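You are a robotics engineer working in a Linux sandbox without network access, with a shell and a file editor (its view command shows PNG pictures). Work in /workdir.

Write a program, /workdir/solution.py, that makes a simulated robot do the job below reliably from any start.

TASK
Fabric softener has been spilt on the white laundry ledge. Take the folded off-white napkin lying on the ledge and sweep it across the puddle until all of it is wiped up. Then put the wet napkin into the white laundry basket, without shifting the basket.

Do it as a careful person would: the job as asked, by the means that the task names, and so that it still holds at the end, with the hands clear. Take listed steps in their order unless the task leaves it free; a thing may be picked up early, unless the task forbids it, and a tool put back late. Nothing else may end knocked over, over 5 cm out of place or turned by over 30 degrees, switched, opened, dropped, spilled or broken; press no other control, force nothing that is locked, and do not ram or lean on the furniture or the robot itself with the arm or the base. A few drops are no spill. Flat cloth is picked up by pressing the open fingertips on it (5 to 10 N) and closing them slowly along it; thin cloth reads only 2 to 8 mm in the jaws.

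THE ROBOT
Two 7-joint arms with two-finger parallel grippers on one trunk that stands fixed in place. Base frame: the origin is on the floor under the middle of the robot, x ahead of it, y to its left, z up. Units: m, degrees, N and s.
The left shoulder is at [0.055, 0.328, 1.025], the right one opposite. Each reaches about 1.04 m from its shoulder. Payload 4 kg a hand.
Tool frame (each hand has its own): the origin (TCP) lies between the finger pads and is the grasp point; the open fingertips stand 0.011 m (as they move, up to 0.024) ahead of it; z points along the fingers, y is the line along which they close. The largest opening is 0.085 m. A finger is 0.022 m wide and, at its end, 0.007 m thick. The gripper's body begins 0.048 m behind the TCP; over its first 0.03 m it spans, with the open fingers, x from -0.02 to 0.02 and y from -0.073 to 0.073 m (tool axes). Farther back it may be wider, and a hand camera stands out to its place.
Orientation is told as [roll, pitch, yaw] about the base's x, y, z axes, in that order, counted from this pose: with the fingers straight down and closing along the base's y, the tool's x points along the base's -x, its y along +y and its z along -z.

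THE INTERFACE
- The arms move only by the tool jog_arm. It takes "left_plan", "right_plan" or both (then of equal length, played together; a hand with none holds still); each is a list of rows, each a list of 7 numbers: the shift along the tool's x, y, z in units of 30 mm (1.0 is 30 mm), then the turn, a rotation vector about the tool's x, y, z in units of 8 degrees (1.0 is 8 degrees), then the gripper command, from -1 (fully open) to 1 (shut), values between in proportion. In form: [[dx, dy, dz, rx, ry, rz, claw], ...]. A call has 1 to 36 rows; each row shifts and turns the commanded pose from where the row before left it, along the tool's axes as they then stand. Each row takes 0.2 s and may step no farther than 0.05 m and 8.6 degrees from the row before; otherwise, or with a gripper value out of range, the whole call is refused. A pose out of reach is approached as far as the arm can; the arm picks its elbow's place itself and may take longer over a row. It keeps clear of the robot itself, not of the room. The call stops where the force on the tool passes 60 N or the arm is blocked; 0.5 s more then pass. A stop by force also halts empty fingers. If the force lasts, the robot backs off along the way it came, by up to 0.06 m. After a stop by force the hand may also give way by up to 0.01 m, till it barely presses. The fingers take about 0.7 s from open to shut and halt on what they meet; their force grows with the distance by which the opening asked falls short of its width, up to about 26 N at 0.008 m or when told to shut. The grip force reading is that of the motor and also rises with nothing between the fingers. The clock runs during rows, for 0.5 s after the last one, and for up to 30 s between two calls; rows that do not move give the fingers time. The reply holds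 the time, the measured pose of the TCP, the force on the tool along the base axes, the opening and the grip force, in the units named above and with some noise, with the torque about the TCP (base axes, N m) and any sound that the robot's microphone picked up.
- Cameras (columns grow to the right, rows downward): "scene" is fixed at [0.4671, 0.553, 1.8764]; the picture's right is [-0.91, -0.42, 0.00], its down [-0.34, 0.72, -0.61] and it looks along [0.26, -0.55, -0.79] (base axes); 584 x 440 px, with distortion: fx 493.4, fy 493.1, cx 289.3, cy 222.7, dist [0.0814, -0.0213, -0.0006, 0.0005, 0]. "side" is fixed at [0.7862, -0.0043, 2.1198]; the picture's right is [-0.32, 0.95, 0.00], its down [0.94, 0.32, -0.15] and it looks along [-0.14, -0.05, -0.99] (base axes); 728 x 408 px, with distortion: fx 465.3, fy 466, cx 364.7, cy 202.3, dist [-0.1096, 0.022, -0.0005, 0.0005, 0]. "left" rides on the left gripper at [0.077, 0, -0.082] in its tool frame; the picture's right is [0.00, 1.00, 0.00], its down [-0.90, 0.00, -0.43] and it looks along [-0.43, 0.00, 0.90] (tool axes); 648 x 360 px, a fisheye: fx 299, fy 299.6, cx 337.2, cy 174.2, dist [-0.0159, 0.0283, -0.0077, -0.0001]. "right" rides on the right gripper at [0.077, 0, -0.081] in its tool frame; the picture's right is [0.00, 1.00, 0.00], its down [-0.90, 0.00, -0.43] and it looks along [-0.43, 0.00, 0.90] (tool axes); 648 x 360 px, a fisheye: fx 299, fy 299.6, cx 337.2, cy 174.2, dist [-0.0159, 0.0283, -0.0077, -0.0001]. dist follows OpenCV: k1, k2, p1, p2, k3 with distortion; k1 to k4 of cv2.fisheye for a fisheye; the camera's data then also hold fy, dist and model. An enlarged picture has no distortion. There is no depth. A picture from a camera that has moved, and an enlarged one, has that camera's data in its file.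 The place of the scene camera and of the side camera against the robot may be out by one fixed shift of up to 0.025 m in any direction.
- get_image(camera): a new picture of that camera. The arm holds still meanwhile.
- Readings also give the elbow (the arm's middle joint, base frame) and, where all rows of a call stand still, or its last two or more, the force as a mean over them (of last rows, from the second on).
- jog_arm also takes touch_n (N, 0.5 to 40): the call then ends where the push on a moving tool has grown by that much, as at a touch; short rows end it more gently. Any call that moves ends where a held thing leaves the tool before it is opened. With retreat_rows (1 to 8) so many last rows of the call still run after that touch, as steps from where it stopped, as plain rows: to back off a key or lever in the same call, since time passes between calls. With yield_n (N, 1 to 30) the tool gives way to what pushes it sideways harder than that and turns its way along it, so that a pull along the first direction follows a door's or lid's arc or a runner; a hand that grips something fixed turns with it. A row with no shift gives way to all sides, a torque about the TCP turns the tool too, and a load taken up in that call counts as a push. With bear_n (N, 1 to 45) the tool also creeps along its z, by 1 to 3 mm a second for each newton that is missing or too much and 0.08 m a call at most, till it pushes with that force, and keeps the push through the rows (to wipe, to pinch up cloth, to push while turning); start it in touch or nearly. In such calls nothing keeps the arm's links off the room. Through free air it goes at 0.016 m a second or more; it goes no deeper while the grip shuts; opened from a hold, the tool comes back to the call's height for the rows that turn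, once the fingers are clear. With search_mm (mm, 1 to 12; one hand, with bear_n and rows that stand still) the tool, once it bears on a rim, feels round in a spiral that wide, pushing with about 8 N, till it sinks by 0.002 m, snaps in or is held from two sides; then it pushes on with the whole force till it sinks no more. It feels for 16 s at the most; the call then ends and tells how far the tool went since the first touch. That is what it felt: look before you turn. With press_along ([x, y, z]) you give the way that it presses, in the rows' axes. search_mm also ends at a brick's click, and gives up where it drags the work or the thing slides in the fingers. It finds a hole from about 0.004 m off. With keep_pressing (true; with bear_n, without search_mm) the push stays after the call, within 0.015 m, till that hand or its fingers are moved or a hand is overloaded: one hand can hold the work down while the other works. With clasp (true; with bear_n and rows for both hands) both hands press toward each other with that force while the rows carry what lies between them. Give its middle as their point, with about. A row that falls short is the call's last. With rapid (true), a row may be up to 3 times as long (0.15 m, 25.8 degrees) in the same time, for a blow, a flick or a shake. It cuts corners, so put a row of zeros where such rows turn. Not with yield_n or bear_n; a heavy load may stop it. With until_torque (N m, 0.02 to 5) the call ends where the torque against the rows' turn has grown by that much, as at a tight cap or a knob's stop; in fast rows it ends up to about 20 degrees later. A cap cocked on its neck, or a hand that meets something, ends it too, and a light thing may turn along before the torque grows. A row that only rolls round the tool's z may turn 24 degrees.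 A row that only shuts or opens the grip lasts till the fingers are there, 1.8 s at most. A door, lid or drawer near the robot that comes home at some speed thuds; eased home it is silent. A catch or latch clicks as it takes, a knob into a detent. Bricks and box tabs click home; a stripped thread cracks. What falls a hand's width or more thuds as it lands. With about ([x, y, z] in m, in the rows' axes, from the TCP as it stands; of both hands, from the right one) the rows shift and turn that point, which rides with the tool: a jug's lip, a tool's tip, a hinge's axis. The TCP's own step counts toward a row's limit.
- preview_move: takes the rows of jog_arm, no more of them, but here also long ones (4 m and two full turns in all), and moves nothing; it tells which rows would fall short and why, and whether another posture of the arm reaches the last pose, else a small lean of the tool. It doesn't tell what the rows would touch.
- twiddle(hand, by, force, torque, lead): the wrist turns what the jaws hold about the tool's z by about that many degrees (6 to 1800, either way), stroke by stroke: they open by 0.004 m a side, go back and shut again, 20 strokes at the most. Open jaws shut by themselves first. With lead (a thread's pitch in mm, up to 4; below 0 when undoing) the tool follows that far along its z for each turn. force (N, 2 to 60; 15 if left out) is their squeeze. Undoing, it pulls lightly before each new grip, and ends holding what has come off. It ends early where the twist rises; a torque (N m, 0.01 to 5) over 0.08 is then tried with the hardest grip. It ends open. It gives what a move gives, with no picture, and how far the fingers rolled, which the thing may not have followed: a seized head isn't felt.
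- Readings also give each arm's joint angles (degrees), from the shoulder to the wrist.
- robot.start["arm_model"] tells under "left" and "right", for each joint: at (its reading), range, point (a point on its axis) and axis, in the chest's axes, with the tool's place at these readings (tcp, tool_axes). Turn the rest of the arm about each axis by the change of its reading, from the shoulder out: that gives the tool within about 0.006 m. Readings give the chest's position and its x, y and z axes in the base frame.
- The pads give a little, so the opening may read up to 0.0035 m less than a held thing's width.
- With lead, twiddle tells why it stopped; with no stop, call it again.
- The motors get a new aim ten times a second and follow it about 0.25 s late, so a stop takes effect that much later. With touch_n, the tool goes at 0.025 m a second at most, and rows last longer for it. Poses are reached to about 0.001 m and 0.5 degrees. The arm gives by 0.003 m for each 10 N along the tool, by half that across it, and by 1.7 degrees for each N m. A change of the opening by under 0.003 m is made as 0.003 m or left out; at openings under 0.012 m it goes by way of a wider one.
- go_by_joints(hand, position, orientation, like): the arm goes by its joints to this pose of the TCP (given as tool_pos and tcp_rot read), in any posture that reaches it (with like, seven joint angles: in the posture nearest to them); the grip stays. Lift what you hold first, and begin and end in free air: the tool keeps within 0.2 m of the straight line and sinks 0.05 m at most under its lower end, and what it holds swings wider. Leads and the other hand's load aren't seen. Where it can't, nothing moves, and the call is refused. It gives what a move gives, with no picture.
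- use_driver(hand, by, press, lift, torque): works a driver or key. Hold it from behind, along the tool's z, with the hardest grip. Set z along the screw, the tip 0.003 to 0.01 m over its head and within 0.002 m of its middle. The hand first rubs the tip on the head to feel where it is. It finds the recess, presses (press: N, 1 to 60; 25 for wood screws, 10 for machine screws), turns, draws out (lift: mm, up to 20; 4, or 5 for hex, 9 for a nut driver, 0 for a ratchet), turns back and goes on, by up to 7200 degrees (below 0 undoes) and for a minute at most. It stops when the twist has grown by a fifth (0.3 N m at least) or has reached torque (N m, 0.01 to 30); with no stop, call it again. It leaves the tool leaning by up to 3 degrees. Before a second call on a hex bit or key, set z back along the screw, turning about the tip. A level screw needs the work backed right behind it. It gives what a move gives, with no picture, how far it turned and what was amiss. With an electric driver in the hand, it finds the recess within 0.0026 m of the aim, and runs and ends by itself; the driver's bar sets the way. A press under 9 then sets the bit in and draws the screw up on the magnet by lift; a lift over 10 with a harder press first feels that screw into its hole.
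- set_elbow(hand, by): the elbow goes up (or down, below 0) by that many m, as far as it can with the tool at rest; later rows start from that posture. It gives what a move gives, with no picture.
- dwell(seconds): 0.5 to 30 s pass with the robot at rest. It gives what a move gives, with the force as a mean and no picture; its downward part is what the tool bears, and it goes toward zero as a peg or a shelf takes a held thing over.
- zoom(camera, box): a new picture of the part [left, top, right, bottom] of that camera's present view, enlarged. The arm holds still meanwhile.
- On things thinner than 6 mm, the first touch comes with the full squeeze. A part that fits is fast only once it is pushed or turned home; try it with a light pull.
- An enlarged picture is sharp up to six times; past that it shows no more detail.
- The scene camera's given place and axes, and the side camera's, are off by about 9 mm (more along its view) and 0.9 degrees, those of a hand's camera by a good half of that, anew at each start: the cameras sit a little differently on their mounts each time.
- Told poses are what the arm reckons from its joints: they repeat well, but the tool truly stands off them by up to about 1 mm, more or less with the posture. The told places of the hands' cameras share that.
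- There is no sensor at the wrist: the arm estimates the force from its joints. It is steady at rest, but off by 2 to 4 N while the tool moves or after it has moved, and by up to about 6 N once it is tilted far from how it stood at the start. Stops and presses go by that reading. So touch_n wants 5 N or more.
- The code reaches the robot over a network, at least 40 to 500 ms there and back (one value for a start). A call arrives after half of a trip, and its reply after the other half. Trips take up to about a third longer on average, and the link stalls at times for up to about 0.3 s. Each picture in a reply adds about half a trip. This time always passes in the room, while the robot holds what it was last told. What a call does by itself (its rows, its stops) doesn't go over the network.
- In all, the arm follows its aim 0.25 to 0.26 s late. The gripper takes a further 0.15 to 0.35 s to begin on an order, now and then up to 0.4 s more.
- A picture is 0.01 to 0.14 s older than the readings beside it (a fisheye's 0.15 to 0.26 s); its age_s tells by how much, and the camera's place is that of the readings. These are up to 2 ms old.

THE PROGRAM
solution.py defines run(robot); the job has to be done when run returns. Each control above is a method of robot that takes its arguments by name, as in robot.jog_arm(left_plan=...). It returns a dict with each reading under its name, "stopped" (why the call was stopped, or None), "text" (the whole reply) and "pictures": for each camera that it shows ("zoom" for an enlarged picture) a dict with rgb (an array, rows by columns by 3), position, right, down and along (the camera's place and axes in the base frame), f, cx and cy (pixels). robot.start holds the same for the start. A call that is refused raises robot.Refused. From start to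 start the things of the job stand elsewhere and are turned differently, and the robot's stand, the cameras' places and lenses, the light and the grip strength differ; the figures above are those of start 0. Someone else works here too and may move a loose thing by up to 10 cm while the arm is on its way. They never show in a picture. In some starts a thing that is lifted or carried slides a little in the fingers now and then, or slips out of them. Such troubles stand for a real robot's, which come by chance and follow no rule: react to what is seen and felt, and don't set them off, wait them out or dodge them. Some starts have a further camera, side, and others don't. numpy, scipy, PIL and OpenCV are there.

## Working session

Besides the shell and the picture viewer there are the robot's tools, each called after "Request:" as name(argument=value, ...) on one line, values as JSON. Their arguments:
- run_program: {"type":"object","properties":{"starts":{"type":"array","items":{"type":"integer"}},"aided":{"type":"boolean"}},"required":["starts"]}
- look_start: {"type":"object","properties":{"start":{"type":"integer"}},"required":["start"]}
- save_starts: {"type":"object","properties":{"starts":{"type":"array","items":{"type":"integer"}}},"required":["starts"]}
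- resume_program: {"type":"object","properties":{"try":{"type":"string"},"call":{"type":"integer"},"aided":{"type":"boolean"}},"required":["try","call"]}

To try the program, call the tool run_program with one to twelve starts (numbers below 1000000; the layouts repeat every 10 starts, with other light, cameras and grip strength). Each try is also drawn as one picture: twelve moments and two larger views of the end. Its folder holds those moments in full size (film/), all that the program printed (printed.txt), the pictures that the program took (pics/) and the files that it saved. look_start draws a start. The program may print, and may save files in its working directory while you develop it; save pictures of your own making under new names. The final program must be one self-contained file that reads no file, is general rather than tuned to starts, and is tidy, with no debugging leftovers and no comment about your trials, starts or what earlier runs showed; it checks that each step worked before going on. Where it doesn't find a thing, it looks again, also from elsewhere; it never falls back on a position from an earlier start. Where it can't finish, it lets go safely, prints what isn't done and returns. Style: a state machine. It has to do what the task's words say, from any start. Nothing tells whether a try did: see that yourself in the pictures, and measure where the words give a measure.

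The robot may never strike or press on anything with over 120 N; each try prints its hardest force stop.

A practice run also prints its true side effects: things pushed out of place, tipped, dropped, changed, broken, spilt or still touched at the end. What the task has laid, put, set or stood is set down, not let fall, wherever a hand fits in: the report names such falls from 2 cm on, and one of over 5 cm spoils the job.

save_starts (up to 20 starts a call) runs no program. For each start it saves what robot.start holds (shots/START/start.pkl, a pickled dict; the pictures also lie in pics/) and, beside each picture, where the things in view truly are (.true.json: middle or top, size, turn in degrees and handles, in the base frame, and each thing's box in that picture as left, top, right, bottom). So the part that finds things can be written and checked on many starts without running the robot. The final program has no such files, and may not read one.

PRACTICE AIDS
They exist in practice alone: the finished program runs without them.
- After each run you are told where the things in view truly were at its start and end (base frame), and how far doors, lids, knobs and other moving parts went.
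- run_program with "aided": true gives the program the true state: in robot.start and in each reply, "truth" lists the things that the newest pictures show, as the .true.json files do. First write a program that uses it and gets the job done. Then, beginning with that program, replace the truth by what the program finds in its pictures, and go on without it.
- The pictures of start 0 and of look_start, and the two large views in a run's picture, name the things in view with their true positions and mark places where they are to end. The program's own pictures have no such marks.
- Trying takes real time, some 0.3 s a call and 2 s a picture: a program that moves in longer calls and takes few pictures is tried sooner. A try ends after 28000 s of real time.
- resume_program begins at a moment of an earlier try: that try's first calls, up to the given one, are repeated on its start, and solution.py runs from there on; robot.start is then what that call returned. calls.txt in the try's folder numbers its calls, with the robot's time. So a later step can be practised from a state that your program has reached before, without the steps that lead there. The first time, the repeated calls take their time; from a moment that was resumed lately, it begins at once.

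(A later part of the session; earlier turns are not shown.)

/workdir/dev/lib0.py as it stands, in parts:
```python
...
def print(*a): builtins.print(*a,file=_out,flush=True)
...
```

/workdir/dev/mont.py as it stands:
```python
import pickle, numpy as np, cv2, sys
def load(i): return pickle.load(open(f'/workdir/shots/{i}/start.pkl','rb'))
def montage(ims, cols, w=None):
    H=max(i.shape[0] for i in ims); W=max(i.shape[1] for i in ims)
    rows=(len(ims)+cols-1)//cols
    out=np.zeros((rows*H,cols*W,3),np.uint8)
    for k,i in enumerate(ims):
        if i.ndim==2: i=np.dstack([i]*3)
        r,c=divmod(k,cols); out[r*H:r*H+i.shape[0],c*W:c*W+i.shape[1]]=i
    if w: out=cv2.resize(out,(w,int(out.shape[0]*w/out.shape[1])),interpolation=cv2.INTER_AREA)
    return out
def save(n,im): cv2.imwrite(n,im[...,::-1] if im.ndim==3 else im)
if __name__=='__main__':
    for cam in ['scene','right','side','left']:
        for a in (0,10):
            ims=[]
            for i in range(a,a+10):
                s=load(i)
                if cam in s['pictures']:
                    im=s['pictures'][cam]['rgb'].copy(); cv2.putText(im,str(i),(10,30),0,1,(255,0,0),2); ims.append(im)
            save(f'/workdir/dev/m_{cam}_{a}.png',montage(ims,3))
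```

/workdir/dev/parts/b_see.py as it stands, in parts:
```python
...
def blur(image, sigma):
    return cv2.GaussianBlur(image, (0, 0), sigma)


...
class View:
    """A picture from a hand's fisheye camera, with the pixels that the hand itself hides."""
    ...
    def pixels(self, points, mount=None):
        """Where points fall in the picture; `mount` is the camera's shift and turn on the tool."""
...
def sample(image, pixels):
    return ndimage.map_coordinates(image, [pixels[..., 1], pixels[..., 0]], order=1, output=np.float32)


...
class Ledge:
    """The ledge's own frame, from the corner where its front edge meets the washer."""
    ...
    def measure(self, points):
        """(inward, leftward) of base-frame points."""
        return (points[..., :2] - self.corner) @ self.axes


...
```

Request:
run_program(starts=[100,211,322,433,544,655,766,877,988,1099], aided=false)

```text
start 100: the program ran to its end; ended at 218 s after 77 calls; force stops 0; side effects: none; picture: runs/018_start100/film.png
truly, at the start (base frame, m): folded napkin middle [0.726, -0.221, 0.907], turned -101.0 degrees; white laundry basket top [0.835, 0.185, 0.937], turned -90.0 degrees; washer program button middle [0.489, 0.331, 0.888], slid to -0.0 (shut 0.0, open 0.003); washer water level button middle [0.489, 0.276, 0.888], slid to -0.0 (shut 0.0, open 0.003); washer start button middle [0.489, 0.09, 0.888], slid to -0.0 (shut 0.0, open 0.003); washer power button middle [0.489, 0.035, 0.888], slid to -0.0 (shut 0.0, open 0.003)
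truly, at the end (base frame, m): folded napkin middle [0.811, 0.19, 0.944], turned -94.0 degrees; white laundry basket top [0.835, 0.185, 0.937], turned -90.0 degrees; folded jute bag middle [0.814, -0.871, 1.114], turned -90.0 degrees; dryer heat dial middle [0.728, -0.548, 1.486], turned to 0.0 degrees (shut -50.0, open 50.0); paisley shopping bag middle [0.88, -0.839, 1.095], turned -90.0 degrees; folded jute bag middle [0.874, -0.871, 1.121], turned -90.0 degrees; right switch on the ledge power point middle [0.7, -0.983, 1.099], turned to -10.0 degrees (shut -10.0, open 10.0); dryer timer dial middle [0.728, -0.471, 1.486], turned to 0.0 degrees (shut 0.0, open 240.0); washer program button middle [0.489, 0.331, 0.888], slid to -0.0 (shut 0.0, open 0.003); washer water level button middle [0.489, 0.276, 0.888], slid to -0.0 (shut 0.0, open 0.003); folded jute bag middle [0.934, -0.871, 1.109], turned -90.0 degrees
truly, parts that move: washer program button slides from 0 (shut) to 3 (open) mm: -0 at the start, -0 to -0 on the way, -0 at the end; washer water level button slides from 0 (shut) to 3 (open) mm: -0 at the start, -0 to -0 on the way, -0 at the end; washer start button slides from 0 (shut) to 3 (open) mm: -0 at the start, -0 to -0 on the way, -0 at the end; washer power button slides from 0 (shut) to 3 (open) mm: -0 at the start, -0 to -0 on the way, -0 at the end; dryer timer dial turns from 0 (shut) to 240 (open) degrees: 0 at the start, 0 to 0 on the way, 0 at the end; dryer heat dial turns from -50 (shut) to 50 (open) degrees: 0 at the start, 0 to 0 on the way, 0 at the end; washing machine lid turns from 0 (shut) to 100 (open) degrees: -0 at the start, -0 to -0 on the way, -0 at the end; hot washing machine tap turns from 0 (shut) to 180 (open) degrees: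 180 at the start, 180 to 180 on the way, 180 at the end
Done: the puddle is wiped up and the napkin lies in the basket.

start 211: the program ran to its end; ended at 236 s after 86 calls; force stops 0; side effects: none; picture: runs/018_start211/film.png
truly, at the start (base frame, m): folded napkin middle [0.741, -0.206, 0.907], turned -5.0 degrees; white laundry basket top [0.835, 0.235, 0.937], turned -90.0 degrees; washer water level button middle [0.489, 0.326, 0.888], slid to -0.0 (shut 0.0, open 0.003); washer program button middle [0.489, 0.381, 0.888], slid to -0.0 (shut 0.0, open 0.003); washer start button middle [0.489, 0.14, 0.888], slid to -0.0 (shut 0.0, open 0.003); washer power button middle [0.489, 0.085, 0.888], slid to -0.0 (shut 0.0, open 0.003)
truly, at the end (base frame, m): folded napkin middle [0.81, 0.24, 0.944], turned -3.0 degrees; white laundry basket top [0.835, 0.235, 0.937], turned -90.0 degrees; folded jute bag middle [0.814, -0.821, 1.114], turned -90.0 degrees; dryer heat dial middle [0.728, -0.498, 1.486], turned to 0.0 degrees (shut -50.0, open 50.0); paisley shopping bag middle [0.88, -0.789, 1.095], turned -90.0 degrees; folded jute bag middle [0.874, -0.821, 1.121], turned -90.0 degrees; right switch on the ledge power point middle [0.7, -0.933, 1.099], turned to -10.0 degrees (shut -10.0, open 10.0); dryer timer dial middle [0.728, -0.421, 1.486], turned to 0.0 degrees (shut 0.0, open 240.0); washer water level button middle [0.489, 0.326, 0.888], slid to -0.0 (shut 0.0, open 0.003); washer program button middle [0.489, 0.381, 0.888], slid to -0.0 (shut 0.0, open 0.003); folded jute bag middle [0.934, -0.821, 1.109], turned -90.0 degrees
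truly, parts that move: washer water level button slides from 0 (shut) to 3 (open) mm: -0 at the start, -0 to -0 on the way, -0 at the end; washer program button slides from 0 (shut) to 3 (open) mm: -0 at the start, -0 to -0 on the way, -0 at the end; washer start button slides from 0 (shut) to 3 (open) mm: -0 at the start, -0 to -0 on the way, -0 at the end; washer power button slides from 0 (shut) to 3 (open) mm: -0 at the start, -0 to -0 on the way, -0 at the end; dryer timer dial turns from 0 (shut) to 240 (open) degrees: 0 at the start, 0 to 0 on the way, 0 at the end; dryer heat dial turns from -50 (shut) to 50 (open) degrees: 0 at the start, 0 to 0 on the way, 0 at the end; washing machine lid turns from 0 (shut) to 100 (open) degrees: -0 at the start, -0 to -0 on the way, -0 at the end; hot washing machine tap turns from 0 (shut) to 180 (open) degrees: 180 at the start, 180 to 180 on the way, 180 at the end
Done: the puddle is wiped up and the napkin lies in the basket.

start 322: the program ran to its end; ended at 189 s after 80 calls; force stops 0; side effects: none; picture: runs/018_start322/film.png
truly, at the start (base frame, m): folded napkin middle [0.783, -0.319, 0.907], turned 83.0 degrees; white laundry basket top [0.835, 0.135, 0.937], turned -90.0 degrees; washer program button middle [0.489, 0.281, 0.888], slid to -0.0 (shut 0.0, open 0.003); washer water level button middle [0.489, 0.226, 0.888], slid to -0.0 (shut 0.0, open 0.003); washer start button middle [0.489, 0.04, 0.888], slid to -0.0 (shut 0.0, open 0.003); washer power button middle [0.489, -0.015, 0.888], slid to -0.0 (shut 0.0, open 0.003)
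truly, at the end (base frame, m): folded napkin middle [0.856, 0.114, 0.944], turned 88.0 degrees; white laundry basket top [0.836, 0.135, 0.937], turned -90.0 degrees; washer program button middle [0.489, 0.281, 0.888], slid to -0.0 (shut 0.0, open 0.003); washer water level button middle [0.489, 0.226, 0.888], slid to -0.0 (shut 0.0, open 0.003); washer power button middle [0.489, -0.015, 0.888], slid to -0.0 (shut 0.0, open 0.003)
truly, parts that move: washer program button slides from 0 (shut) to 3 (open) mm: -0 at the start, -0 to -0 on the way, -0 at the end; washer water level button slides from 0 (shut) to 3 (open) mm: -0 at the start, -0 to -0 on the way, -0 at the end; washer start button slides from 0 (shut) to 3 (open) mm: -0 at the start, -0 to -0 on the way, -0 at the end; washer power button slides from 0 (shut) to 3 (open) mm: -0 at the start, -0 to -0 on the way, -0 at the end; dryer timer dial turns from 0 (shut) to 240 (open) degrees: 0 at the start, 0 to 0 on the way, 0 at the end; dryer heat dial turns from -50 (shut) to 50 (open) degrees: 0 at the start, 0 to 0 on the way, 0 at the end; washing machine lid turns from 0 (shut) to 100 (open) degrees: -0 at the start, -0 to -0 on the way, -0 at the end; hot washing machine tap turns from 0 (shut) to 180 (open) degrees: 180 at the start, 180 to 180 on the way, 180 at the end
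Setback in the step 'wipe': the right hand fell short (stopped in row 12 (right hand): the held thing left the tool; the commanded pose is now the measured one)
Setback in the step 'set_down': the napkin left the left hand
Done: the puddle is wiped up and the napkin lies in the basket.

start 433: the program ran to its end; ended at 212 s after 85 calls; force stops 0; side effects: none; picture: runs/018_start433/film.png
truly, at the start (base frame, m): folded napkin middle [0.752, -0.303, 0.907], turned -25.0 degrees; white laundry basket top [0.835, 0.135, 0.937], turned -90.0 degrees; washer program button middle [0.489, 0.281, 0.888], slid to -0.0 (shut 0.0, open 0.003); washer water level button middle [0.489, 0.226, 0.888], slid to -0.0 (shut 0.0, open 0.003); washer start button middle [0.489, 0.04, 0.888], slid to -0.0 (shut 0.0, open 0.003); washer power button middle [0.489, -0.015, 0.888], slid to -0.0 (shut 0.0, open 0.003)
truly, at the end (base frame, m): folded napkin middle [0.808, 0.141, 0.944], turned -2.0 degrees; white laundry basket top [0.835, 0.135, 0.937], turned -90.0 degrees; dryer heat dial middle [0.728, -0.598, 1.486], turned to 0.0 degrees (shut -50.0, open 50.0); paisley shopping bag middle [0.88, -0.889, 1.095], turned -90.0 degrees; right switch on the ledge power point middle [0.7, -1.033, 1.099], turned to -10.0 degrees (shut -10.0, open 10.0); dryer timer dial middle [0.728, -0.521, 1.486], turned to 0.0 degrees (shut 0.0, open 240.0); washer program button middle [0.489, 0.281, 0.888], slid to -0.0 (shut 0.0, open 0.003); folded jute bag middle [0.934, -0.921, 1.109], turned -90.0 degrees; washer water level button middle [0.489, 0.226, 0.888], slid to -0.0 (shut 0.0, open 0.003)
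truly, parts that move: washer program button slides from 0 (shut) to 3 (open) mm: -0 at the start, -0 to -0 on the way, -0 at the end; washer water level button slides from 0 (shut) to 3 (open) mm: -0 at the start, -0 to -0 on the way, -0 at the end; washer start button slides from 0 (shut) to 3 (open) mm: -0 at the start, -0 to -0 on the way, -0 at the end; washer power button slides from 0 (shut) to 3 (open) mm: -0 at the start, -0 to -0 on the way, -0 at the end; dryer timer dial turns from 0 (shut) to 240 (open) degrees: 0 at the start, 0 to 0 on the way, 0 at the end; dryer heat dial turns from -50 (shut) to 50 (open) degrees: 0 at the start, 0 to 0 on the way, 0 at the end; washing machine lid turns from 0 (shut) to 100 (open) degrees: -0 at the start, -0 to -0 on the way, -0 at the end; hot washing machine tap turns from 0 (shut) to 180 (open) degrees: 180 at the start, 180 to 180 on the way, 180 at the end
Done: the puddle is wiped up and the napkin lies in the basket.

start 544: the program ran to its end; ended at 209 s after 85 calls; force stops 0; side effects: none; picture: runs/018_start544/film.png
truly, at the start (base frame, m): folded napkin middle [0.757, -0.254, 0.907], turned 84.0 degrees; white laundry basket top [0.835, 0.185, 0.937], turned -90.0 degrees; washer program button middle [0.489, 0.331, 0.888], slid to -0.0 (shut 0.0, open 0.003); washer water level button middle [0.489, 0.276, 0.888], slid to -0.0 (shut 0.0, open 0.003); washer start button middle [0.489, 0.09, 0.888], slid to -0.0 (shut 0.0, open 0.003); washer power button middle [0.489, 0.035, 0.888], slid to -0.0 (shut 0.0, open 0.003)
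truly, at the end (base frame, m): folded napkin middle [0.808, 0.189, 0.944], turned 89.0 degrees; white laundry basket top [0.835, 0.185, 0.937], turned -90.0 degrees; folded jute bag middle [0.814, -0.871, 1.114], turned -90.0 degrees; dryer heat dial middle [0.728, -0.548, 1.486], turned to 0.0 degrees (shut -50.0, open 50.0); paisley shopping bag middle [0.88, -0.839, 1.095], turned -90.0 degrees; folded jute bag middle [0.874, -0.871, 1.121], turned -90.0 degrees; dryer timer dial middle [0.728, -0.471, 1.486], turned to 0.0 degrees (shut 0.0, open 240.0); washer program button middle [0.489, 0.331, 0.888], slid to -0.0 (shut 0.0, open 0.003); washer water level button middle [0.489, 0.276, 0.888], slid to -0.0 (shut 0.0, open 0.003); folded jute bag middle [0.934, -0.871, 1.109], turned -90.0 degrees
truly, parts that move: washer program button slides from 0 (shut) to 3 (open) mm: -0 at the start, -0 to -0 on the way, -0 at the end; washer water level button slides from 0 (shut) to 3 (open) mm: -0 at the start, -0 to -0 on the way, -0 at the end; washer start button slides from 0 (shut) to 3 (open) mm: -0 at the start, -0 to -0 on the way, -0 at the end; washer power button slides from 0 (shut) to 3 (open) mm: -0 at the start, -0 to -0 on the way, -0 at the end; dryer timer dial turns from 0 (shut) to 240 (open) degrees: 0 at the start, 0 to 0 on the way, 0 at the end; dryer heat dial turns from -50 (shut) to 50 (open) degrees: 0 at the start, 0 to 0 on the way, 0 at the end; washing machine lid turns from 0 (shut) to 100 (open) degrees: -0 at the start, -0 to -0 on the way, -0 at the end; right switch on the ledge power point turns from -10 (shut) to 10 (open) degrees: -10 at the start, -10 to -10 on the way, -10 at the end
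Done: the puddle is wiped up and the napkin lies in the basket.

start 655: the program ran to its end; ended at 224 s after 95 calls; force stops 0; side effects: none; picture: runs/018_start655/film.png
truly, at the start (base frame, m): folded napkin middle [0.848, -0.259, 0.907], turned -94.0 degrees; white laundry basket top [0.885, 0.135, 0.937], turned -90.0 degrees; washer program button middle [0.539, 0.281, 0.888], slid to -0.0 (shut 0.0, open 0.003); washer water level button middle [0.539, 0.226, 0.888], slid to -0.0 (shut 0.0, open 0.003); washer start button middle [0.539, 0.04, 0.888], slid to -0.0 (shut 0.0, open 0.003); washer power button middle [0.539, -0.015, 0.888], slid to -0.0 (shut 0.0, open 0.003)
truly, at the end (base frame, m): folded napkin middle [0.865, 0.173, 0.944], turned -91.0 degrees; white laundry basket top [0.885, 0.135, 0.937], turned -90.0 degrees; folded jute bag middle [0.864, -0.921, 1.114], turned -90.0 degrees; dryer heat dial middle [0.778, -0.598, 1.486], turned to 0.0 degrees (shut -50.0, open 50.0); paisley shopping bag middle [0.93, -0.889, 1.095], turned -90.0 degrees; folded jute bag middle [0.924, -0.921, 1.121], turned -90.0 degrees; dryer timer dial middle [0.778, -0.521, 1.486], turned to 0.0 degrees (shut 0.0, open 240.0); folded jute bag middle [0.984, -0.921, 1.109], turned -90.0 degrees; washer program button middle [0.539, 0.281, 0.888], slid to -0.0 (shut 0.0, open 0.003); washer water level button middle [0.539, 0.226, 0.888], slid to -0.0 (shut 0.0, open 0.003)
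truly, parts that move: washer program button slides from 0 (shut) to 3 (open) mm: -0 at the start, -0 to -0 on the way, -0 at the end; washer water level button slides from 0 (shut) to 3 (open) mm: -0 at the start, -0 to -0 on the way, -0 at the end; washer start button slides from 0 (shut) to 3 (open) mm: -0 at the start, -0 to -0 on the way, -0 at the end; washer power button slides from 0 (shut) to 3 (open) mm: -0 at the start, -0 to -0 on the way, -0 at the end; dryer timer dial turns from 0 (shut) to 240 (open) degrees: 0 at the start, 0 to 0 on the way, 0 at the end; washing machine lid turns from 0 (shut) to 100 (open) degrees: -0 at the start, -0 to -0 on the way, -0 at the end; cold washing machine tap turns from 0 (shut) to 180 (open) degrees: 180 at the start, 180 to 180 on the way, 180 at the end; dryer heat dial turns from -50 (shut) to 50 (open) degrees: 0 at the start, 0 to 0 on the way, 0 at the end
Done: the puddle is wiped up and the napkin lies in the basket.

start 766: the program ran to its end; ended at 217 s after 85 calls; force stops 0; side effects: none; picture: runs/018_start766/film.png
truly, at the start (base frame, m): folded napkin middle [0.783, -0.203, 0.907], turned -180.0 degrees; white laundry basket top [0.835, 0.185, 0.937], turned -90.0 degrees; washer program button middle [0.489, 0.331, 0.888], slid to -0.0 (shut 0.0, open 0.003); washer water level button middle [0.489, 0.276, 0.888], slid to -0.0 (shut 0.0, open 0.003); washer start button middle [0.489, 0.09, 0.888], slid to -0.0 (shut 0.0, open 0.003); washer power button middle [0.489, 0.035, 0.888], slid to -0.0 (shut 0.0, open 0.003)
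truly, at the end (base frame, m): folded napkin middle [0.808, 0.185, 0.944], turned 180.0 degrees; white laundry basket top [0.835, 0.185, 0.937], turned -90.0 degrees; folded jute bag middle [0.814, -0.871, 1.114], turned -90.0 degrees; dryer heat dial middle [0.728, -0.548, 1.486], turned to 0.0 degrees (shut -50.0, open 50.0); paisley shopping bag middle [0.88, -0.839, 1.095], turned -90.0 degrees; folded jute bag middle [0.874, -0.871, 1.121], turned -90.0 degrees; right switch on the ledge power point middle [0.7, -0.983, 1.099], turned to -10.0 degrees (shut -10.0, open 10.0); dryer timer dial middle [0.728, -0.471, 1.486], turned to 0.0 degrees (shut 0.0, open 240.0); washer program button middle [0.489, 0.331, 0.888], slid to -0.0 (shut 0.0, open 0.003); folded jute bag middle [0.934, -0.871, 1.109], turned -90.0 degrees; washer water level button middle [0.489, 0.276, 0.888], slid to -0.0 (shut 0.0, open 0.003)
truly, parts that move: washer program button slides from 0 (shut) to 3 (open) mm: -0 at the start, -0 to -0 on the way, -0 at the end; washer water level button slides from 0 (shut) to 3 (open) mm: -0 at the start, -0 to -0 on the way, -0 at the end; washer start button slides from 0 (shut) to 3 (open) mm: -0 at the start, -0 to -0 on the way, -0 at the end; washer power button slides from 0 (shut) to 3 (open) mm: -0 at the start, -0 to -0 on the way, -0 at the end; dryer timer dial turns from 0 (shut) to 240 (open) degrees: 0 at the start, 0 to 0 on the way, 0 at the end; dryer heat dial turns from -50 (shut) to 50 (open) degrees: 0 at the start, 0 to 0 on the way, 0 at the end; washing machine lid turns from 0 (shut) to 100 (open) degrees: -0 at the start, -0 to -0 on the way, -0 at the end; cold washing machine tap turns from 0 (shut) to 180 (open)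 degrees: 180 at the start, 180 to 180 on the way, 180 at the end
Done: the puddle is wiped up and the napkin lies in the basket.

start 877: the program ran to its end; ended at 233 s after 93 calls; force stops 0; side effects: none; picture: runs/018_start877/film.png
truly, at the start (base frame, m): folded napkin middle [0.794, -0.194, 0.907], turned -179.0 degrees; white laundry basket top [0.835, 0.285, 0.937], turned -90.0 degrees; washer water level button middle [0.489, 0.376, 0.888], slid to -0.0 (shut 0.0, open 0.003); washer program button middle [0.489, 0.431, 0.888], slid to -0.0 (shut 0.0, open 0.003); washer start button middle [0.489, 0.19, 0.888], slid to -0.0 (shut 0.0, open 0.003); washer power button middle [0.489, 0.135, 0.888], slid to -0.0 (shut 0.0, open 0.003)
truly, at the end (base frame, m): folded napkin middle [0.844, 0.295, 0.944], turned 175.0 degrees; white laundry basket top [0.835, 0.285, 0.937], turned -90.0 degrees; washer water level button middle [0.489, 0.376, 0.888], slid to -0.0 (shut 0.0, open 0.003); dryer timer dial middle [0.728, -0.371, 1.486], turned to 0.0 degrees (shut 0.0, open 240.0); washer program button middle [0.489, 0.431, 0.888], slid to -0.0 (shut 0.0, open 0.003); dryer heat dial middle [0.728, -0.448, 1.486], turned to 0.0 degrees (shut -50.0, open 50.0); washer start button middle [0.489, 0.19, 0.888], slid to -0.0 (shut 0.0, open 0.003)
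truly, parts that move: washer water level button slides from 0 (shut) to 3 (open) mm: -0 at the start, -0 to -0 on the way, -0 at the end; washer program button slides from 0 (shut) to 3 (open) mm: -0 at the start, -0 to -0 on the way, -0 at the end; washer start button slides from 0 (shut) to 3 (open) mm: -0 at the start, -0 to -0 on the way, -0 at the end; washer power button slides from 0 (shut) to 3 (open) mm: -0 at the start, -0 to -0 on the way, -0 at the end; dryer timer dial turns from 0 (shut) to 240 (open) degrees: 0 at the start, 0 to 0 on the way, 0 at the end; dryer heat dial turns from -50 (shut) to 50 (open) degrees: 0 at the start, 0 to 0 on the way, 0 at the end; washing machine lid turns from 0 (shut) to 100 (open) degrees: -0 at the start, -0 to -0 on the way, -0 at the end; hot washing machine tap turns from 0 (shut) to 180 (open) degrees: 180 at the start, 180 to 180 on the way, 180 at the end
Setback in the step 'set_down': the napkin left the left hand
Setback in the step 'prepare': it found no way there; nothing moved
Done: the puddle is wiped up and the napkin lies in the basket.

start 988: the program ran to its end; ended at 214 s after 77 calls; force stops 0; side effects: none; picture: runs/018_start988/film.png
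truly, at the start (base frame, m): folded napkin middle [0.784, -0.204, 0.907], turned 164.0 degrees; white laundry basket top [0.885, 0.235, 0.937], turned -90.0 degrees; washer water level button middle [0.539, 0.326, 0.888], slid to -0.0 (shut 0.0, open 0.003); washer program button middle [0.539, 0.381, 0.888], slid to -0.0 (shut 0.0, open 0.003); washer start button middle [0.539, 0.14, 0.888], slid to -0.0 (shut 0.0, open 0.003); washer power button middle [0.539, 0.085, 0.888], slid to -0.0 (shut 0.0, open 0.003)
truly, at the end (base frame, m): folded napkin middle [0.867, 0.25, 0.944], turned -179.0 degrees; white laundry basket top [0.885, 0.235, 0.937], turned -90.0 degrees; folded jute bag middle [0.864, -0.821, 1.114], turned -90.0 degrees; dryer heat dial middle [0.778, -0.498, 1.486], turned to 0.0 degrees (shut -50.0, open 50.0); paisley shopping bag middle [0.93, -0.789, 1.095], turned -90.0 degrees; folded jute bag middle [0.924, -0.821, 1.121], turned -90.0 degrees; right switch on the ledge power point middle [0.75, -0.933, 1.099], turned to -10.0 degrees (shut -10.0, open 10.0); dryer timer dial middle [0.778, -0.421, 1.486], turned to 0.0 degrees (shut 0.0, open 240.0); washer water level button middle [0.539, 0.326, 0.888], slid to -0.0 (shut 0.0, open 0.003); washer program button middle [0.539, 0.381, 0.888], slid to -0.0 (shut 0.0, open 0.003)
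truly, parts that move: washer water level button slides from 0 (shut) to 3 (open) mm: -0 at the start, -0 to -0 on the way, -0 at the end; washer program button slides from 0 (shut) to 3 (open) mm: -0 at the start, -0 to -0 on the way, -0 at the end; washer start button slides from 0 (shut) to 3 (open) mm: -0 at the start, -0 to -0 on the way, -0 at the end; washer power button slides from 0 (shut) to 3 (open) mm: -0 at the start, -0 to -0 on the way, -0 at the end; dryer timer dial turns from 0 (shut) to 240 (open) degrees: 0 at the start, 0 to 0 on the way, 0 at the end; dryer heat dial turns from -50 (shut) to 50 (open) degrees: 0 at the start, 0 to 0 on the way, 0 at the end; washing machine lid turns from 0 (shut) to 100 (open) degrees: -0 at the start, -0 to -0 on the way, -0 at the end; hot washing machine tap turns from 0 (shut) to 180 (open) degrees: 180 at the start, 180 to 180 on the way, 180 at the end
Done: the puddle is wiped up and the napkin lies in the basket.

start 1099: the program ran to its end; ended at 222 s after 77 calls; force stops 0; side effects: none; picture: runs/018_start1099/film.png
truly, at the start (base frame, m): folded napkin middle [0.787, -0.237, 0.907], turned -28.0 degrees; white laundry basket top [0.885, 0.185, 0.937], turned -90.0 degrees; washer program button middle [0.539, 0.331, 0.888], slid to -0.0 (shut 0.0, open 0.003); washer water level button middle [0.539, 0.276, 0.888], slid to -0.0 (shut 0.0, open 0.003); washer start button middle [0.539, 0.09, 0.888], slid to -0.0 (shut 0.0, open 0.003); washer power button middle [0.539, 0.035, 0.888], slid to -0.0 (shut 0.0, open 0.003)
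truly, at the end (base frame, m): folded napkin middle [0.866, 0.213, 0.944], turned -1.0 degrees; white laundry basket top [0.885, 0.185, 0.937], turned -90.0 degrees; folded jute bag middle [0.864, -0.871, 1.114], turned -90.0 degrees; dryer heat dial middle [0.778, -0.548, 1.486], turned to 0.0 degrees (shut -50.0, open 50.0); paisley shopping bag middle [0.93, -0.839, 1.095], turned -90.0 degrees; folded jute bag middle [0.924, -0.871, 1.121], turned -90.0 degrees; dryer timer dial middle [0.778, -0.471, 1.486], turned to 0.0 degrees (shut 0.0, open 240.0); right switch on the ledge power point middle [0.75, -0.983, 1.099], turned to -10.0 degrees (shut -10.0, open 10.0); washer program button middle [0.539, 0.331, 0.888], slid to -0.0 (shut 0.0, open 0.003); washer water level button middle [0.539, 0.276, 0.888], slid to -0.0 (shut 0.0, open 0.003); folded jute bag middle [0.984, -0.871, 1.109], turned -90.0 degrees
truly, parts that move: washer program button slides from 0 (shut) to 3 (open) mm: -0 at the start, -0 to -0 on the way, -0 at the end; washer water level button slides from 0 (shut) to 3 (open) mm: -0 at the start, -0 to -0 on the way, -0 at the end; washer start button slides from 0 (shut) to 3 (open) mm: -0 at the start, -0 to -0 on the way, -0 at the end; washer power button slides from 0 (shut) to 3 (open) mm: -0 at the start, -0 to -0 on the way, -0 at the end; dryer timer dial turns from 0 (shut) to 240 (open) degrees: 0 at the start, 0 to 0 on the way, 0 at the end; dryer heat dial turns from -50 (shut) to 50 (open) degrees: 0 at the start, 0 to 0 on the way, 0 at the end; washing machine lid turns from 0 (shut) to 100 (open) degrees: -0 at the start, -0 to -0 on the way, -0 at the end; right switch on the ledge power point turns from -10 (shut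) to 10 (open) degrees: -10 at the start, -10 to -10 on the way, -10 at the end
Done: the puddle is wiped up and the napkin lies in the basket.
```

```bash
cd /workdir; ls runs/018_start322 runs/018_start322/pics | head -60; tail -22 runs/018_start877/calls.txt | cut -c1-200; echo; tail -40 runs/018_start322/calls.txt | cut -c1-140; cat dev/w1.py | head -30
```

```text
runs/018_start322:
calls.txt
film
film.png
pics
printed.txt
solution.py

runs/018_start322/pics:
000_left.json
000_left.png
000_right.json
000_right.png
000_scene.json
000_scene.png
000_side.json
000_side.png
006_right.json
006_right.png
008_right.json
008_right.png
012_right.json
012_right.png
017_right.json
017_right.png
036_right.json
036_right.png
038_right.json
038_right.png
042_right.json
042_right.png
056_right.json
056_right.png
059_right.json
059_right.png
062_right.json
062_right.png
067_right.json
067_right.png
070_left.json
070_left.png
072_left.json
072_left.png
082_right.json
082_right.png
090_left.json
090_left.png
103_left.json
103_left.png
71 180.5 s jog_arm
72 180.6 s get_image
73 181.8 s jog_arm
74 183.2 s jog_arm
75 186.9 s jog_arm
76 191.3 s jog_arm
77 193.1 s jog_arm
78 193.2 s get_image
79 195.4 s jog_arm
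80 197.4 s jog_arm
81 198.9 s jog_arm
82 200.1 s jog_arm
83 205.5 s jog_arm
84 207.6 s jog_arm
85 208.8 s go_by_joints
86 209.6 s jog_arm
87 211.1 s jog_arm
88 211.9 s go_by_joints
89 227.3 s go_by_joints
90 230.0 s jog_arm
91 230.1 s get_image
92 232.9 s jog_arm

41 107.1 s jog_arm
42 107.3 s get_image
43 110.1 s jog_arm
44 110.2 s get_image
45 111.8 s jog_arm
46 113.6 s jog_arm
47 113.7 s get_image
48 116.2 s jog_arm
49 117.4 s jog_arm
50 119.2 s jog_arm
51 119.4 s get_image
52 122.6 s jog_arm
53 122.8 s get_image
54 126.8 s jog_arm
55 126.9 s get_image
56 129.3 s jog_arm
57 133.3 s jog_arm
58 136.3 s jog_arm
59 137.9 s jog_arm
60 140.0 s jog_arm
61 141.8 s jog_arm
62 143.3 s jog_arm
63 143.4 s get_image
64 144.8 s jog_arm
65 146.3 s jog_arm
66 149.6 s jog_arm
67 153.6 s jog_arm
68 158.4 s jog_arm
69 158.6 s get_image
70 160.8 s jog_arm
71 165.3 s jog_arm
72 167.1 s jog_arm
73 169.0 s jog_arm
74 173.3 s jog_arm
75 176.3 s jog_arm
76 177.2 s go_by_joints
77 184.1 s go_by_joints
78 186.6 s jog_arm
79 186.8 s get_image
80 189.4 s jog_arm
import pickle,sys,glob,time
from mont import *
exec(open('parts/a_head.py').read()+open('parts/b_see.py').read())
def view(f):
    p=pickle.load(open(f,'rb')); return p,View(p,*p['pose'],p['width'],p['load'])
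def truth(p):
    for t in p.get('truth') or []:
        if 'napkin' in t['name']: return t
if __name__=='__main__':
  ims=[]
  for n in sys.argv[2:]:
    p,v=view(f'../runs/{sys.argv[1]}/v{int(n):02d}.pkl')
    pl=Plan(v,0.911,v.position[:2]+[0.07,0],(0.22,0.3)); k=find_napkin(pl)
    c=cloth_map(pl)
    im=np.dstack([np.clip((pl.light-3)*100,0,255)]*3); im[...,1]=np.clip(im[...,1]+40*c,0,255); im[~pl.seen]*=0.5
    if k: im[abs(pl.beyond_square(k))<0.0008]=(255,0,0)
    ims+= [cv2.resize(p['rgb'],(527,293)), im[::-1,::-1].astype(np.uint8), np.clip(128+(pl.yellow-np.median(pl.yellow))*1500,0,255)[::-1,::-1].astype(np.uint8)]
  save('o.png',montage(ims,3))
```

View /workdir/runs/018_start322/film.png

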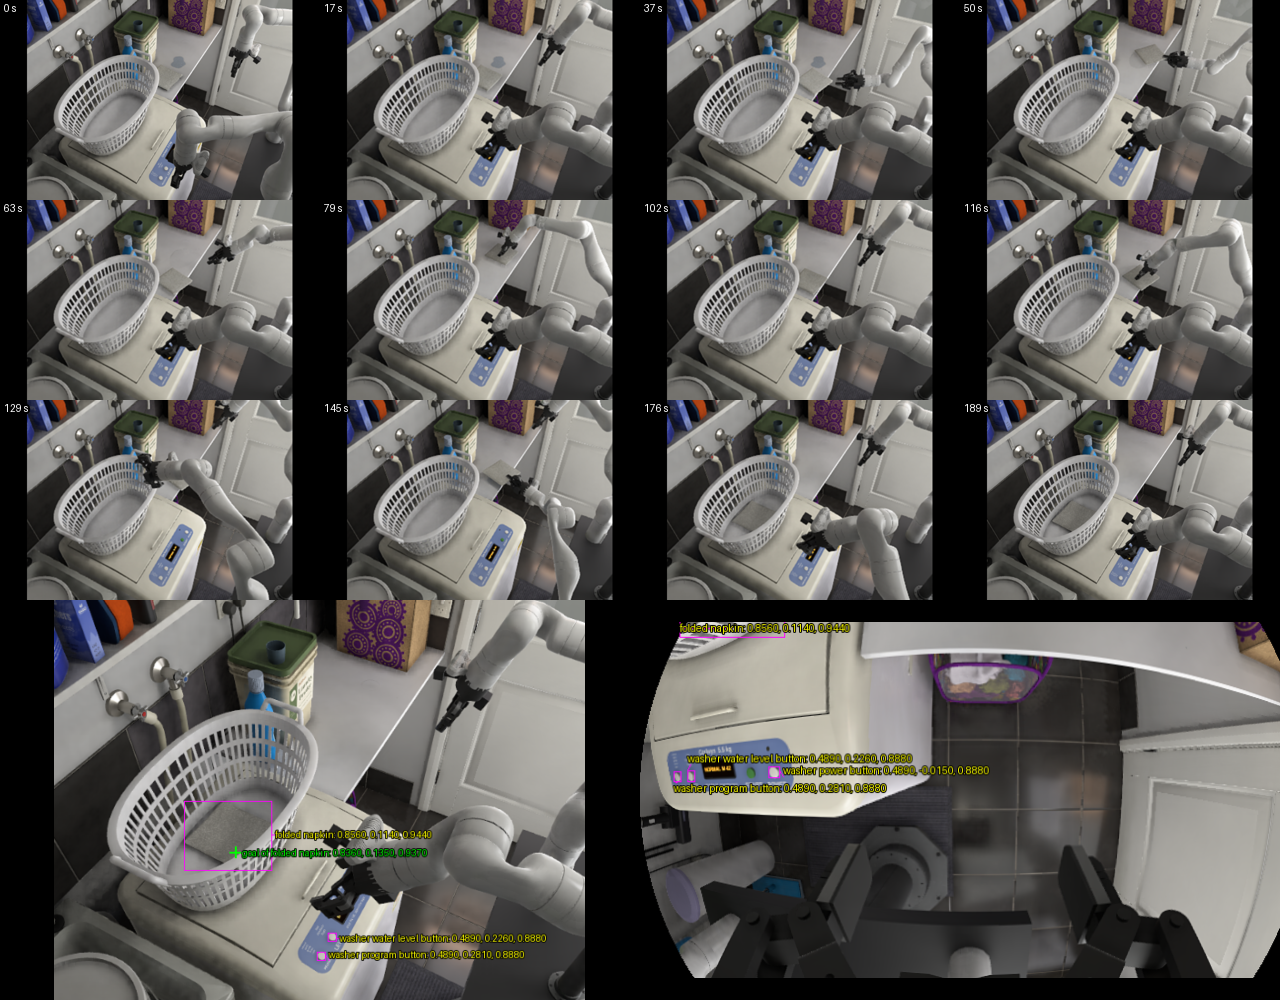

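```bash
cd /workdir/dev; cat ../runs/018_start322/pics/067_right.json; cat > w10.py <<'E'
from w1 import *
import json
from PIL import Image
OFF={0:(0,0),1:(0,.05),2:(0,-.05),3:(0,-.05),4:(0,0),5:(.05,-.05),6:(0,0),7:(0,.1),8:(.05,.05),9:(.05,0)}
ims=[]
for run in sorted(glob.glob(f'../runs/{sys.argv[1]}_*'),key=lambda r:r[-1]):
    o=OFF[int(run[-1])]; L=Ledge([0.658+o[0],-0.117+o[1]],0)
    c=[]
    for f in sorted(glob.glob(run+'/pics/*_right.json'))[1:]:
        p=json.load(open(f)); 
        if p['position'][2]>1.22 and abs(L.measure(np.array(p['position']))[1]+0.24)<0.04: c.append((f,p))
    for f,p in (c[0],c[-2]):
        p=dict(p,rgb=np.array(Image.open(f[:-4]+'png').convert('RGB'))); p.setdefault('f',p.get('fx'))
        v=View.__new__(View); v.picture=p; v.position=np.array(p['position']); v.axes=np.array([p[k] for k in('right','down','along')]); v.log=np.log(p['rgb'].astype(np.float32)+8)
        i,l=np.meshgrid(np.arange(0.25,-0.0,-0.0011),np.arange(-0.2,-0.62,-0.0011),indexing='ij')
        P=np.dstack([np.stack([i,l],-1)@L.axes.T+L.corner,np.full(i.shape,0.9)])
        g=sample(v.log.mean(2),v.pixels(P)); d=blur(g,1.5)-cv2.medianBlur(np.clip((g-np.median(g))*300+128,0,255).astype(np.uint8),45)/300.0-np.median(g)+128/300
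        im=np.dstack([np.clip(128+d*3000,0,255)]*3).astype(np.uint8)
        cv2.putText(im,run.split('start')[1]+(' before' if f==c[0][0] else ' after'),(200,222),0,0.55,(255,0,0),2)
        ims.append(im)
save('o.png',montage(ims,4))
E
python3 w10.py 018
```

```text
{"position": [0.6301, -0.4031, 1.2594], "right": [-0.0032, -1.0, -0.0012], "down": [-0.9949, 0.0034, -0.1012], "along": [0.1011, 0.0008, -0.9949], "f": 299.0, "cx": 337.2, "cy": 174.2, "fy": 299.6, "dist": [-0.0159, 0.0283, -0.0077, -0.0001], "model": "fisheye", "age_s": 0.208}
```

View /workdir/dev/o.png

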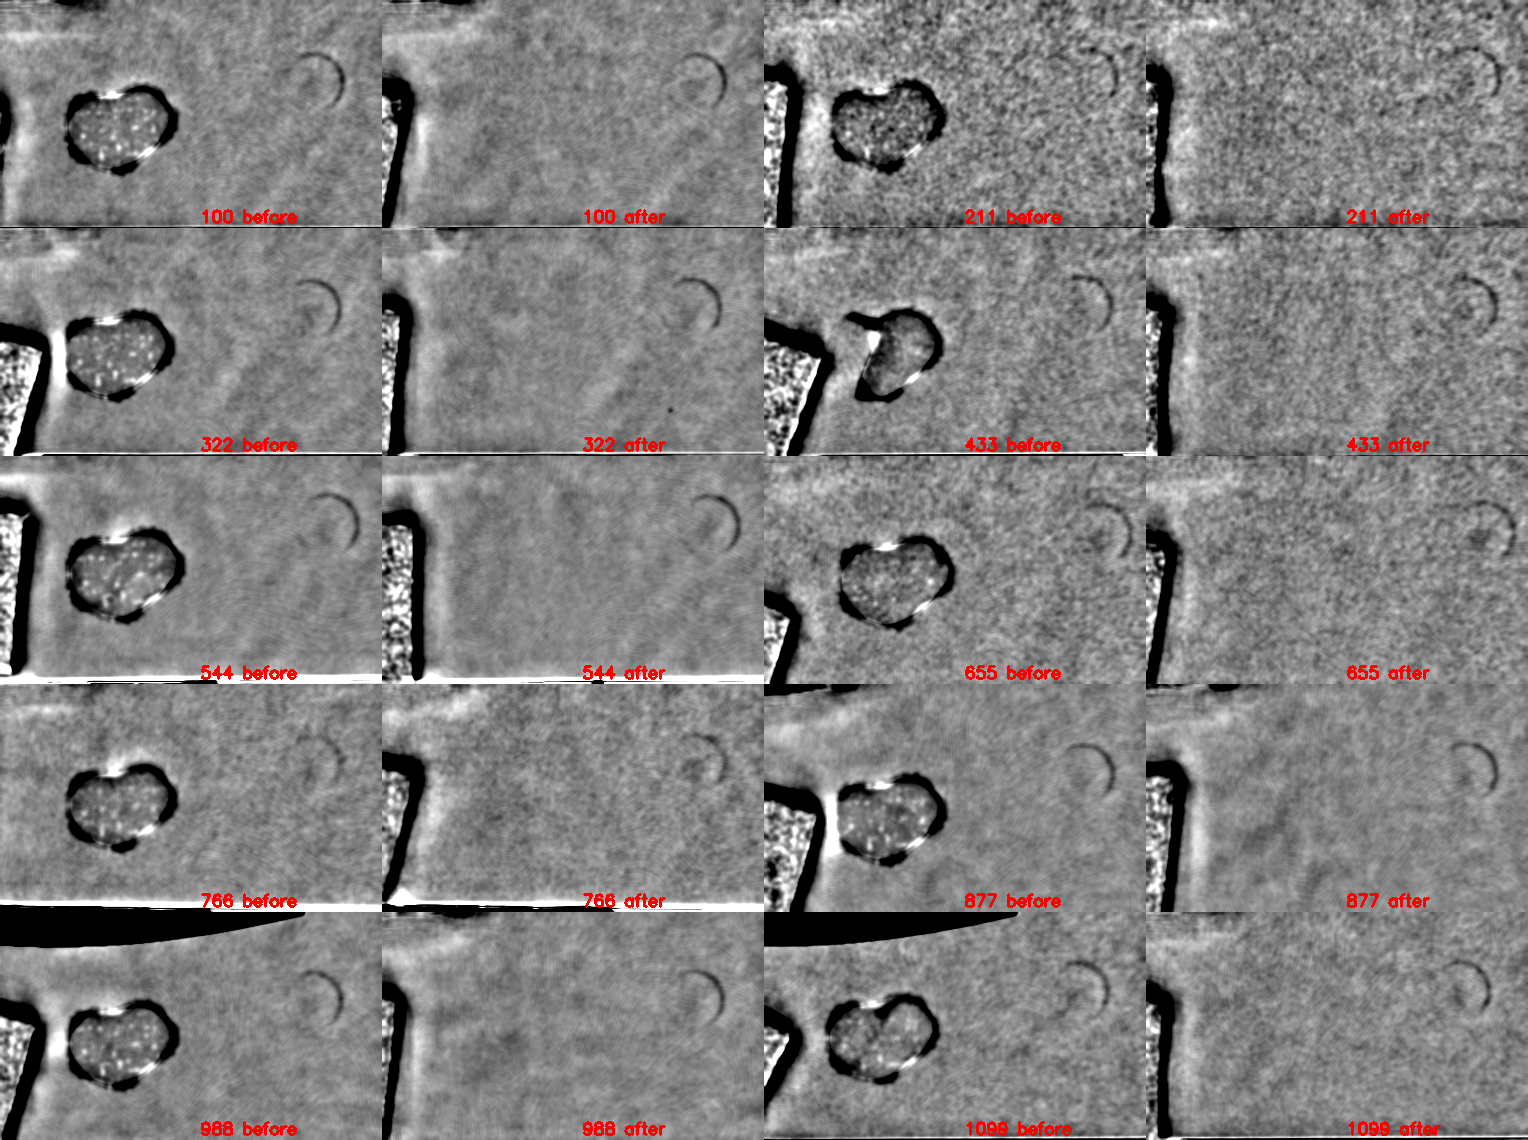

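```bash
cd /workdir; cat > solution.py <<'E'
def run(robot):
    s = robot.start
    print({k: s[k] for k in ('time_s', 'left_tool_pos', 'left_tcp_rot', 'left_force', 'left_grip_width', 'stopped')})
    print([l for l in s['text'].split('\n') if 'heard' in l])
    r = robot.get_image(camera='left')
    print([t for t in r['truth'] if 'napkin' in t['name'] or 'basket' in t['name']])
E
```

```text
(no output)
```

Request:
resume_program(try="018_start322", call=71, aided=true)

```text
start 322: the program ran to its end; ended at 166 s after 1 calls; force stops 0; side effects: none; picture: runs/019_start322/film.png
truly, at the start (base frame, m): folded napkin middle [0.783, -0.319, 0.907], turned 83.0 degrees; white laundry basket top [0.835, 0.135, 0.937], turned -90.0 degrees; washer program button middle [0.489, 0.281, 0.888], slid to -0.0 (shut 0.0, open 0.003); washer water level button middle [0.489, 0.226, 0.888], slid to -0.0 (shut 0.0, open 0.003); washer start button middle [0.489, 0.04, 0.888], slid to -0.0 (shut 0.0, open 0.003); washer power button middle [0.489, -0.015, 0.888], slid to -0.0 (shut 0.0, open 0.003)
truly, at the end (base frame, m): folded napkin middle [0.856, 0.114, 0.944], turned 88.0 degrees; white laundry basket top [0.836, 0.135, 0.937], turned -90.0 degrees; laundry basket middle [0.836, 0.135, 1.065], turned -90.0 degrees; washing machine lid middle [0.771, 0.118, 0.911], turned to -0.0 degrees (shut 0.0, open 100.0); hot washing machine tap middle [1.078, 0.097, 1.255], turned to 180.0 degrees (shut 0.0, open 180.0); hot inlet hose middle [1.093, 0.065, 0.948]; folded jute bag middle [0.814, -0.921, 1.114], turned -90.0 degrees; cold inlet hose middle [1.093, -0.033, 0.947]; cold washing machine tap middle [1.078, -0.061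, 1.255], turned to 180.0 degrees (shut 0.0, open 180.0); dryer heat dial middle [0.728, -0.598, 1.486], turned to 0.0 degrees (shut -50.0, open 50.0); paisley shopping bag middle [0.88, -0.889, 1.095], turned -90.0 degrees; folded jute bag middle [0.874, -0.921, 1.121], turned -90.0 degrees; right switch on the ledge power point middle [0.7, -1.033, 1.099], turned to -10.0 degrees (shut -10.0, open 10.0); dryer timer dial middle [0.728, -0.521, 1.486], turned to 0.0 degrees (shut 0.0, open 240.0); fabric softener bottle middle [0.965, -0.222, 1.051], turned -10.0 degrees; lid middle [0.965, -0.222, 1.184], turned -10.0 degrees
truly, parts that move: washer program button slides from 0 (shut) to 3 (open) mm: -0 at the start, -0 to -0 on the way, -0 at the end; washer water level button slides from 0 (shut) to 3 (open) mm: -0 at the start, -0 to -0 on the way, -0 at the end; washer start button slides from 0 (shut) to 3 (open) mm: -0 at the start, -0 to -0 on the way, -0 at the end; washer power button slides from 0 (shut) to 3 (open) mm: -0 at the start, -0 to -0 on the way, -0 at the end; dryer timer dial turns from 0 (shut) to 240 (open) degrees: 0 at the start, 0 to 0 on the way, 0 at the end; dryer heat dial turns from -50 (shut) to 50 (open) degrees: 0 at the start, 0 to 0 on the way, 0 at the end; washing machine lid turns from 0 (shut) to 100 (open) degrees: -0 at the start, -0 to -0 on the way, -0 at the end; hot washing machine tap turns from 0 (shut) to 180 (open) degrees: 180 at the start, 180 to 180 on the way, 180 at the end
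{'time_s': 165.3, 'left_tool_pos': [0.816, 0.135, 1.1015], 'left_tcp_rot': [-29.2, 0.1, 80.1], 'left_force': [-1.8, 0.8, -1.3], 'left_grip_width': 0.0, 'stopped': 'stopped in row 17 (left hand): the held thing left the tool; the commanded pose is now the measured one'}
[]
[{'name': 'folded napkin', 'centre': [0.856, 0.114, 0.944], 'size': [0.164, 0.164, 0.014], 'yaw': 88.0, 'tilt': 0, 'foot_top_z': [0.936, 0.951]}, {'name': 'white laundry basket', 'top': [0.836, 0.135, 0.937], 'size': [0.32, 0.18], 'yaw': -90.0}, {'name': 'laundry basket', 'centre': [0.836, 0.135, 1.065], 'size': [0.606, 0.348, 0.281], 'yaw': -90.0, 'tilt': 0, 'foot_top_z': [0.925, 1.206], 'handles': [[0.836, 0.426, 1.194], [0.836, -0.156, 1.194]]}]
```

Request:
resume_program(try="018_start877", call=80, aided=true)

```text
start 877: the program ran to its end; ended at 198 s after 1 calls; force stops 0; side effects: none; picture: runs/020_start877/film.png
truly, at the start (base frame, m): folded napkin middle [0.794, -0.194, 0.907], turned -179.0 degrees; white laundry basket top [0.835, 0.285, 0.937], turned -90.0 degrees; washer water level button middle [0.489, 0.376, 0.888], slid to -0.0 (shut 0.0, open 0.003); washer program button middle [0.489, 0.431, 0.888], slid to -0.0 (shut 0.0, open 0.003); washer start button middle [0.489, 0.19, 0.888], slid to -0.0 (shut 0.0, open 0.003); washer power button middle [0.489, 0.135, 0.888], slid to -0.0 (shut 0.0, open 0.003)
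truly, at the end (base frame, m): folded napkin middle [0.844, 0.295, 0.943], turned 175.0 degrees; white laundry basket top [0.835, 0.285, 0.937], turned -90.0 degrees; laundry basket middle [0.835, 0.285, 1.065], turned -90.0 degrees; hot washing machine tap middle [1.078, 0.247, 1.255], turned to 180.0 degrees (shut 0.0, open 180.0); washing machine lid middle [0.771, 0.268, 0.911], turned to -0.0 degrees (shut 0.0, open 100.0); folded jute bag middle [0.814, -0.771, 1.114], turned -90.0 degrees; cold washing machine tap middle [1.078, 0.089, 1.255], turned to 180.0 degrees (shut 0.0, open 180.0); dryer heat dial middle [0.728, -0.448, 1.486], turned to 0.0 degrees (shut -50.0, open 50.0); right switch on the ledge power point middle [0.7, -0.883, 1.099], turned to -10.0 degrees (shut -10.0, open 10.0); folded jute bag middle [0.874, -0.771, 1.121], turned -90.0 degrees; paisley shopping bag middle [0.88, -0.739, 1.095], turned -90.0 degrees; dryer timer dial middle [0.728, -0.371, 1.486], turned to 0.0 degrees (shut 0.0, open 240.0); lid middle [0.965, -0.072, 1.184], turned -10.0 degrees; hot inlet hose middle [1.093, 0.215, 0.948]; folded jute bag middle [0.934, -0.771, 1.109], turned -90.0 degrees; leather dye bottle middle [0.95, 0.276, 1.63], turned -10.0 degrees
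truly, parts that move: washer water level button slides from 0 (shut) to 3 (open) mm: -0 at the start, -0 to -0 on the way, -0 at the end; washer program button slides from 0 (shut) to 3 (open) mm: -0 at the start, -0 to -0 on the way, -0 at the end; washer start button slides from 0 (shut) to 3 (open) mm: -0 at the start, -0 to -0 on the way, -0 at the end; washer power button slides from 0 (shut) to 3 (open) mm: -0 at the start, -0 to -0 on the way, -0 at the end; dryer timer dial turns from 0 (shut) to 240 (open) degrees: 0 at the start, 0 to 0 on the way, 0 at the end; dryer heat dial turns from -50 (shut) to 50 (open) degrees: 0 at the start, 0 to 0 on the way, 0 at the end; washing machine lid turns from 0 (shut) to 100 (open) degrees: -0 at the start, -0 to -0 on the way, -0 at the end; left switch on the ledge power point turns from -10 (shut) to 10 (open) degrees: -10 at the start, -10 to -10 on the way, -10 at the end
{'time_s': 197.4, 'left_tool_pos': [0.7882, 0.2887, 1.2127], 'left_tcp_rot': [-47.8, 0.2, 79.8], 'left_force': [-2.1, -3.9, -0.3], 'left_grip_width': 0.0, 'stopped': 'stopped in row 8 (left hand): the held thing left the tool; the commanded pose is now the measured one'}
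['heard: thud']
[{'name': 'folded napkin', 'centre': [0.844, 0.295, 0.943], 'size': [0.164, 0.164, 0.014], 'yaw': 175.0, 'tilt': 0, 'foot_top_z': [0.936, 0.95]}, {'name': 'white laundry basket', 'top': [0.835, 0.285, 0.937], 'size': [0.32, 0.18], 'yaw': -90.0}, {'name': 'laundry basket', 'centre': [0.835, 0.285, 1.065], 'size': [0.606, 0.348, 0.281], 'yaw': -90.0, 'tilt': 0, 'foot_top_z': [0.925, 1.206], 'handles': [[0.835, 0.576, 1.194], [0.835, -0.006, 1.194]]}]
```

```bash
cd /workdir; cp dev/final_v1.py solution.py; md5sum solution.py
```

```text
50bbef8c202fcced66c4d812e2710e3e  solution.py
```

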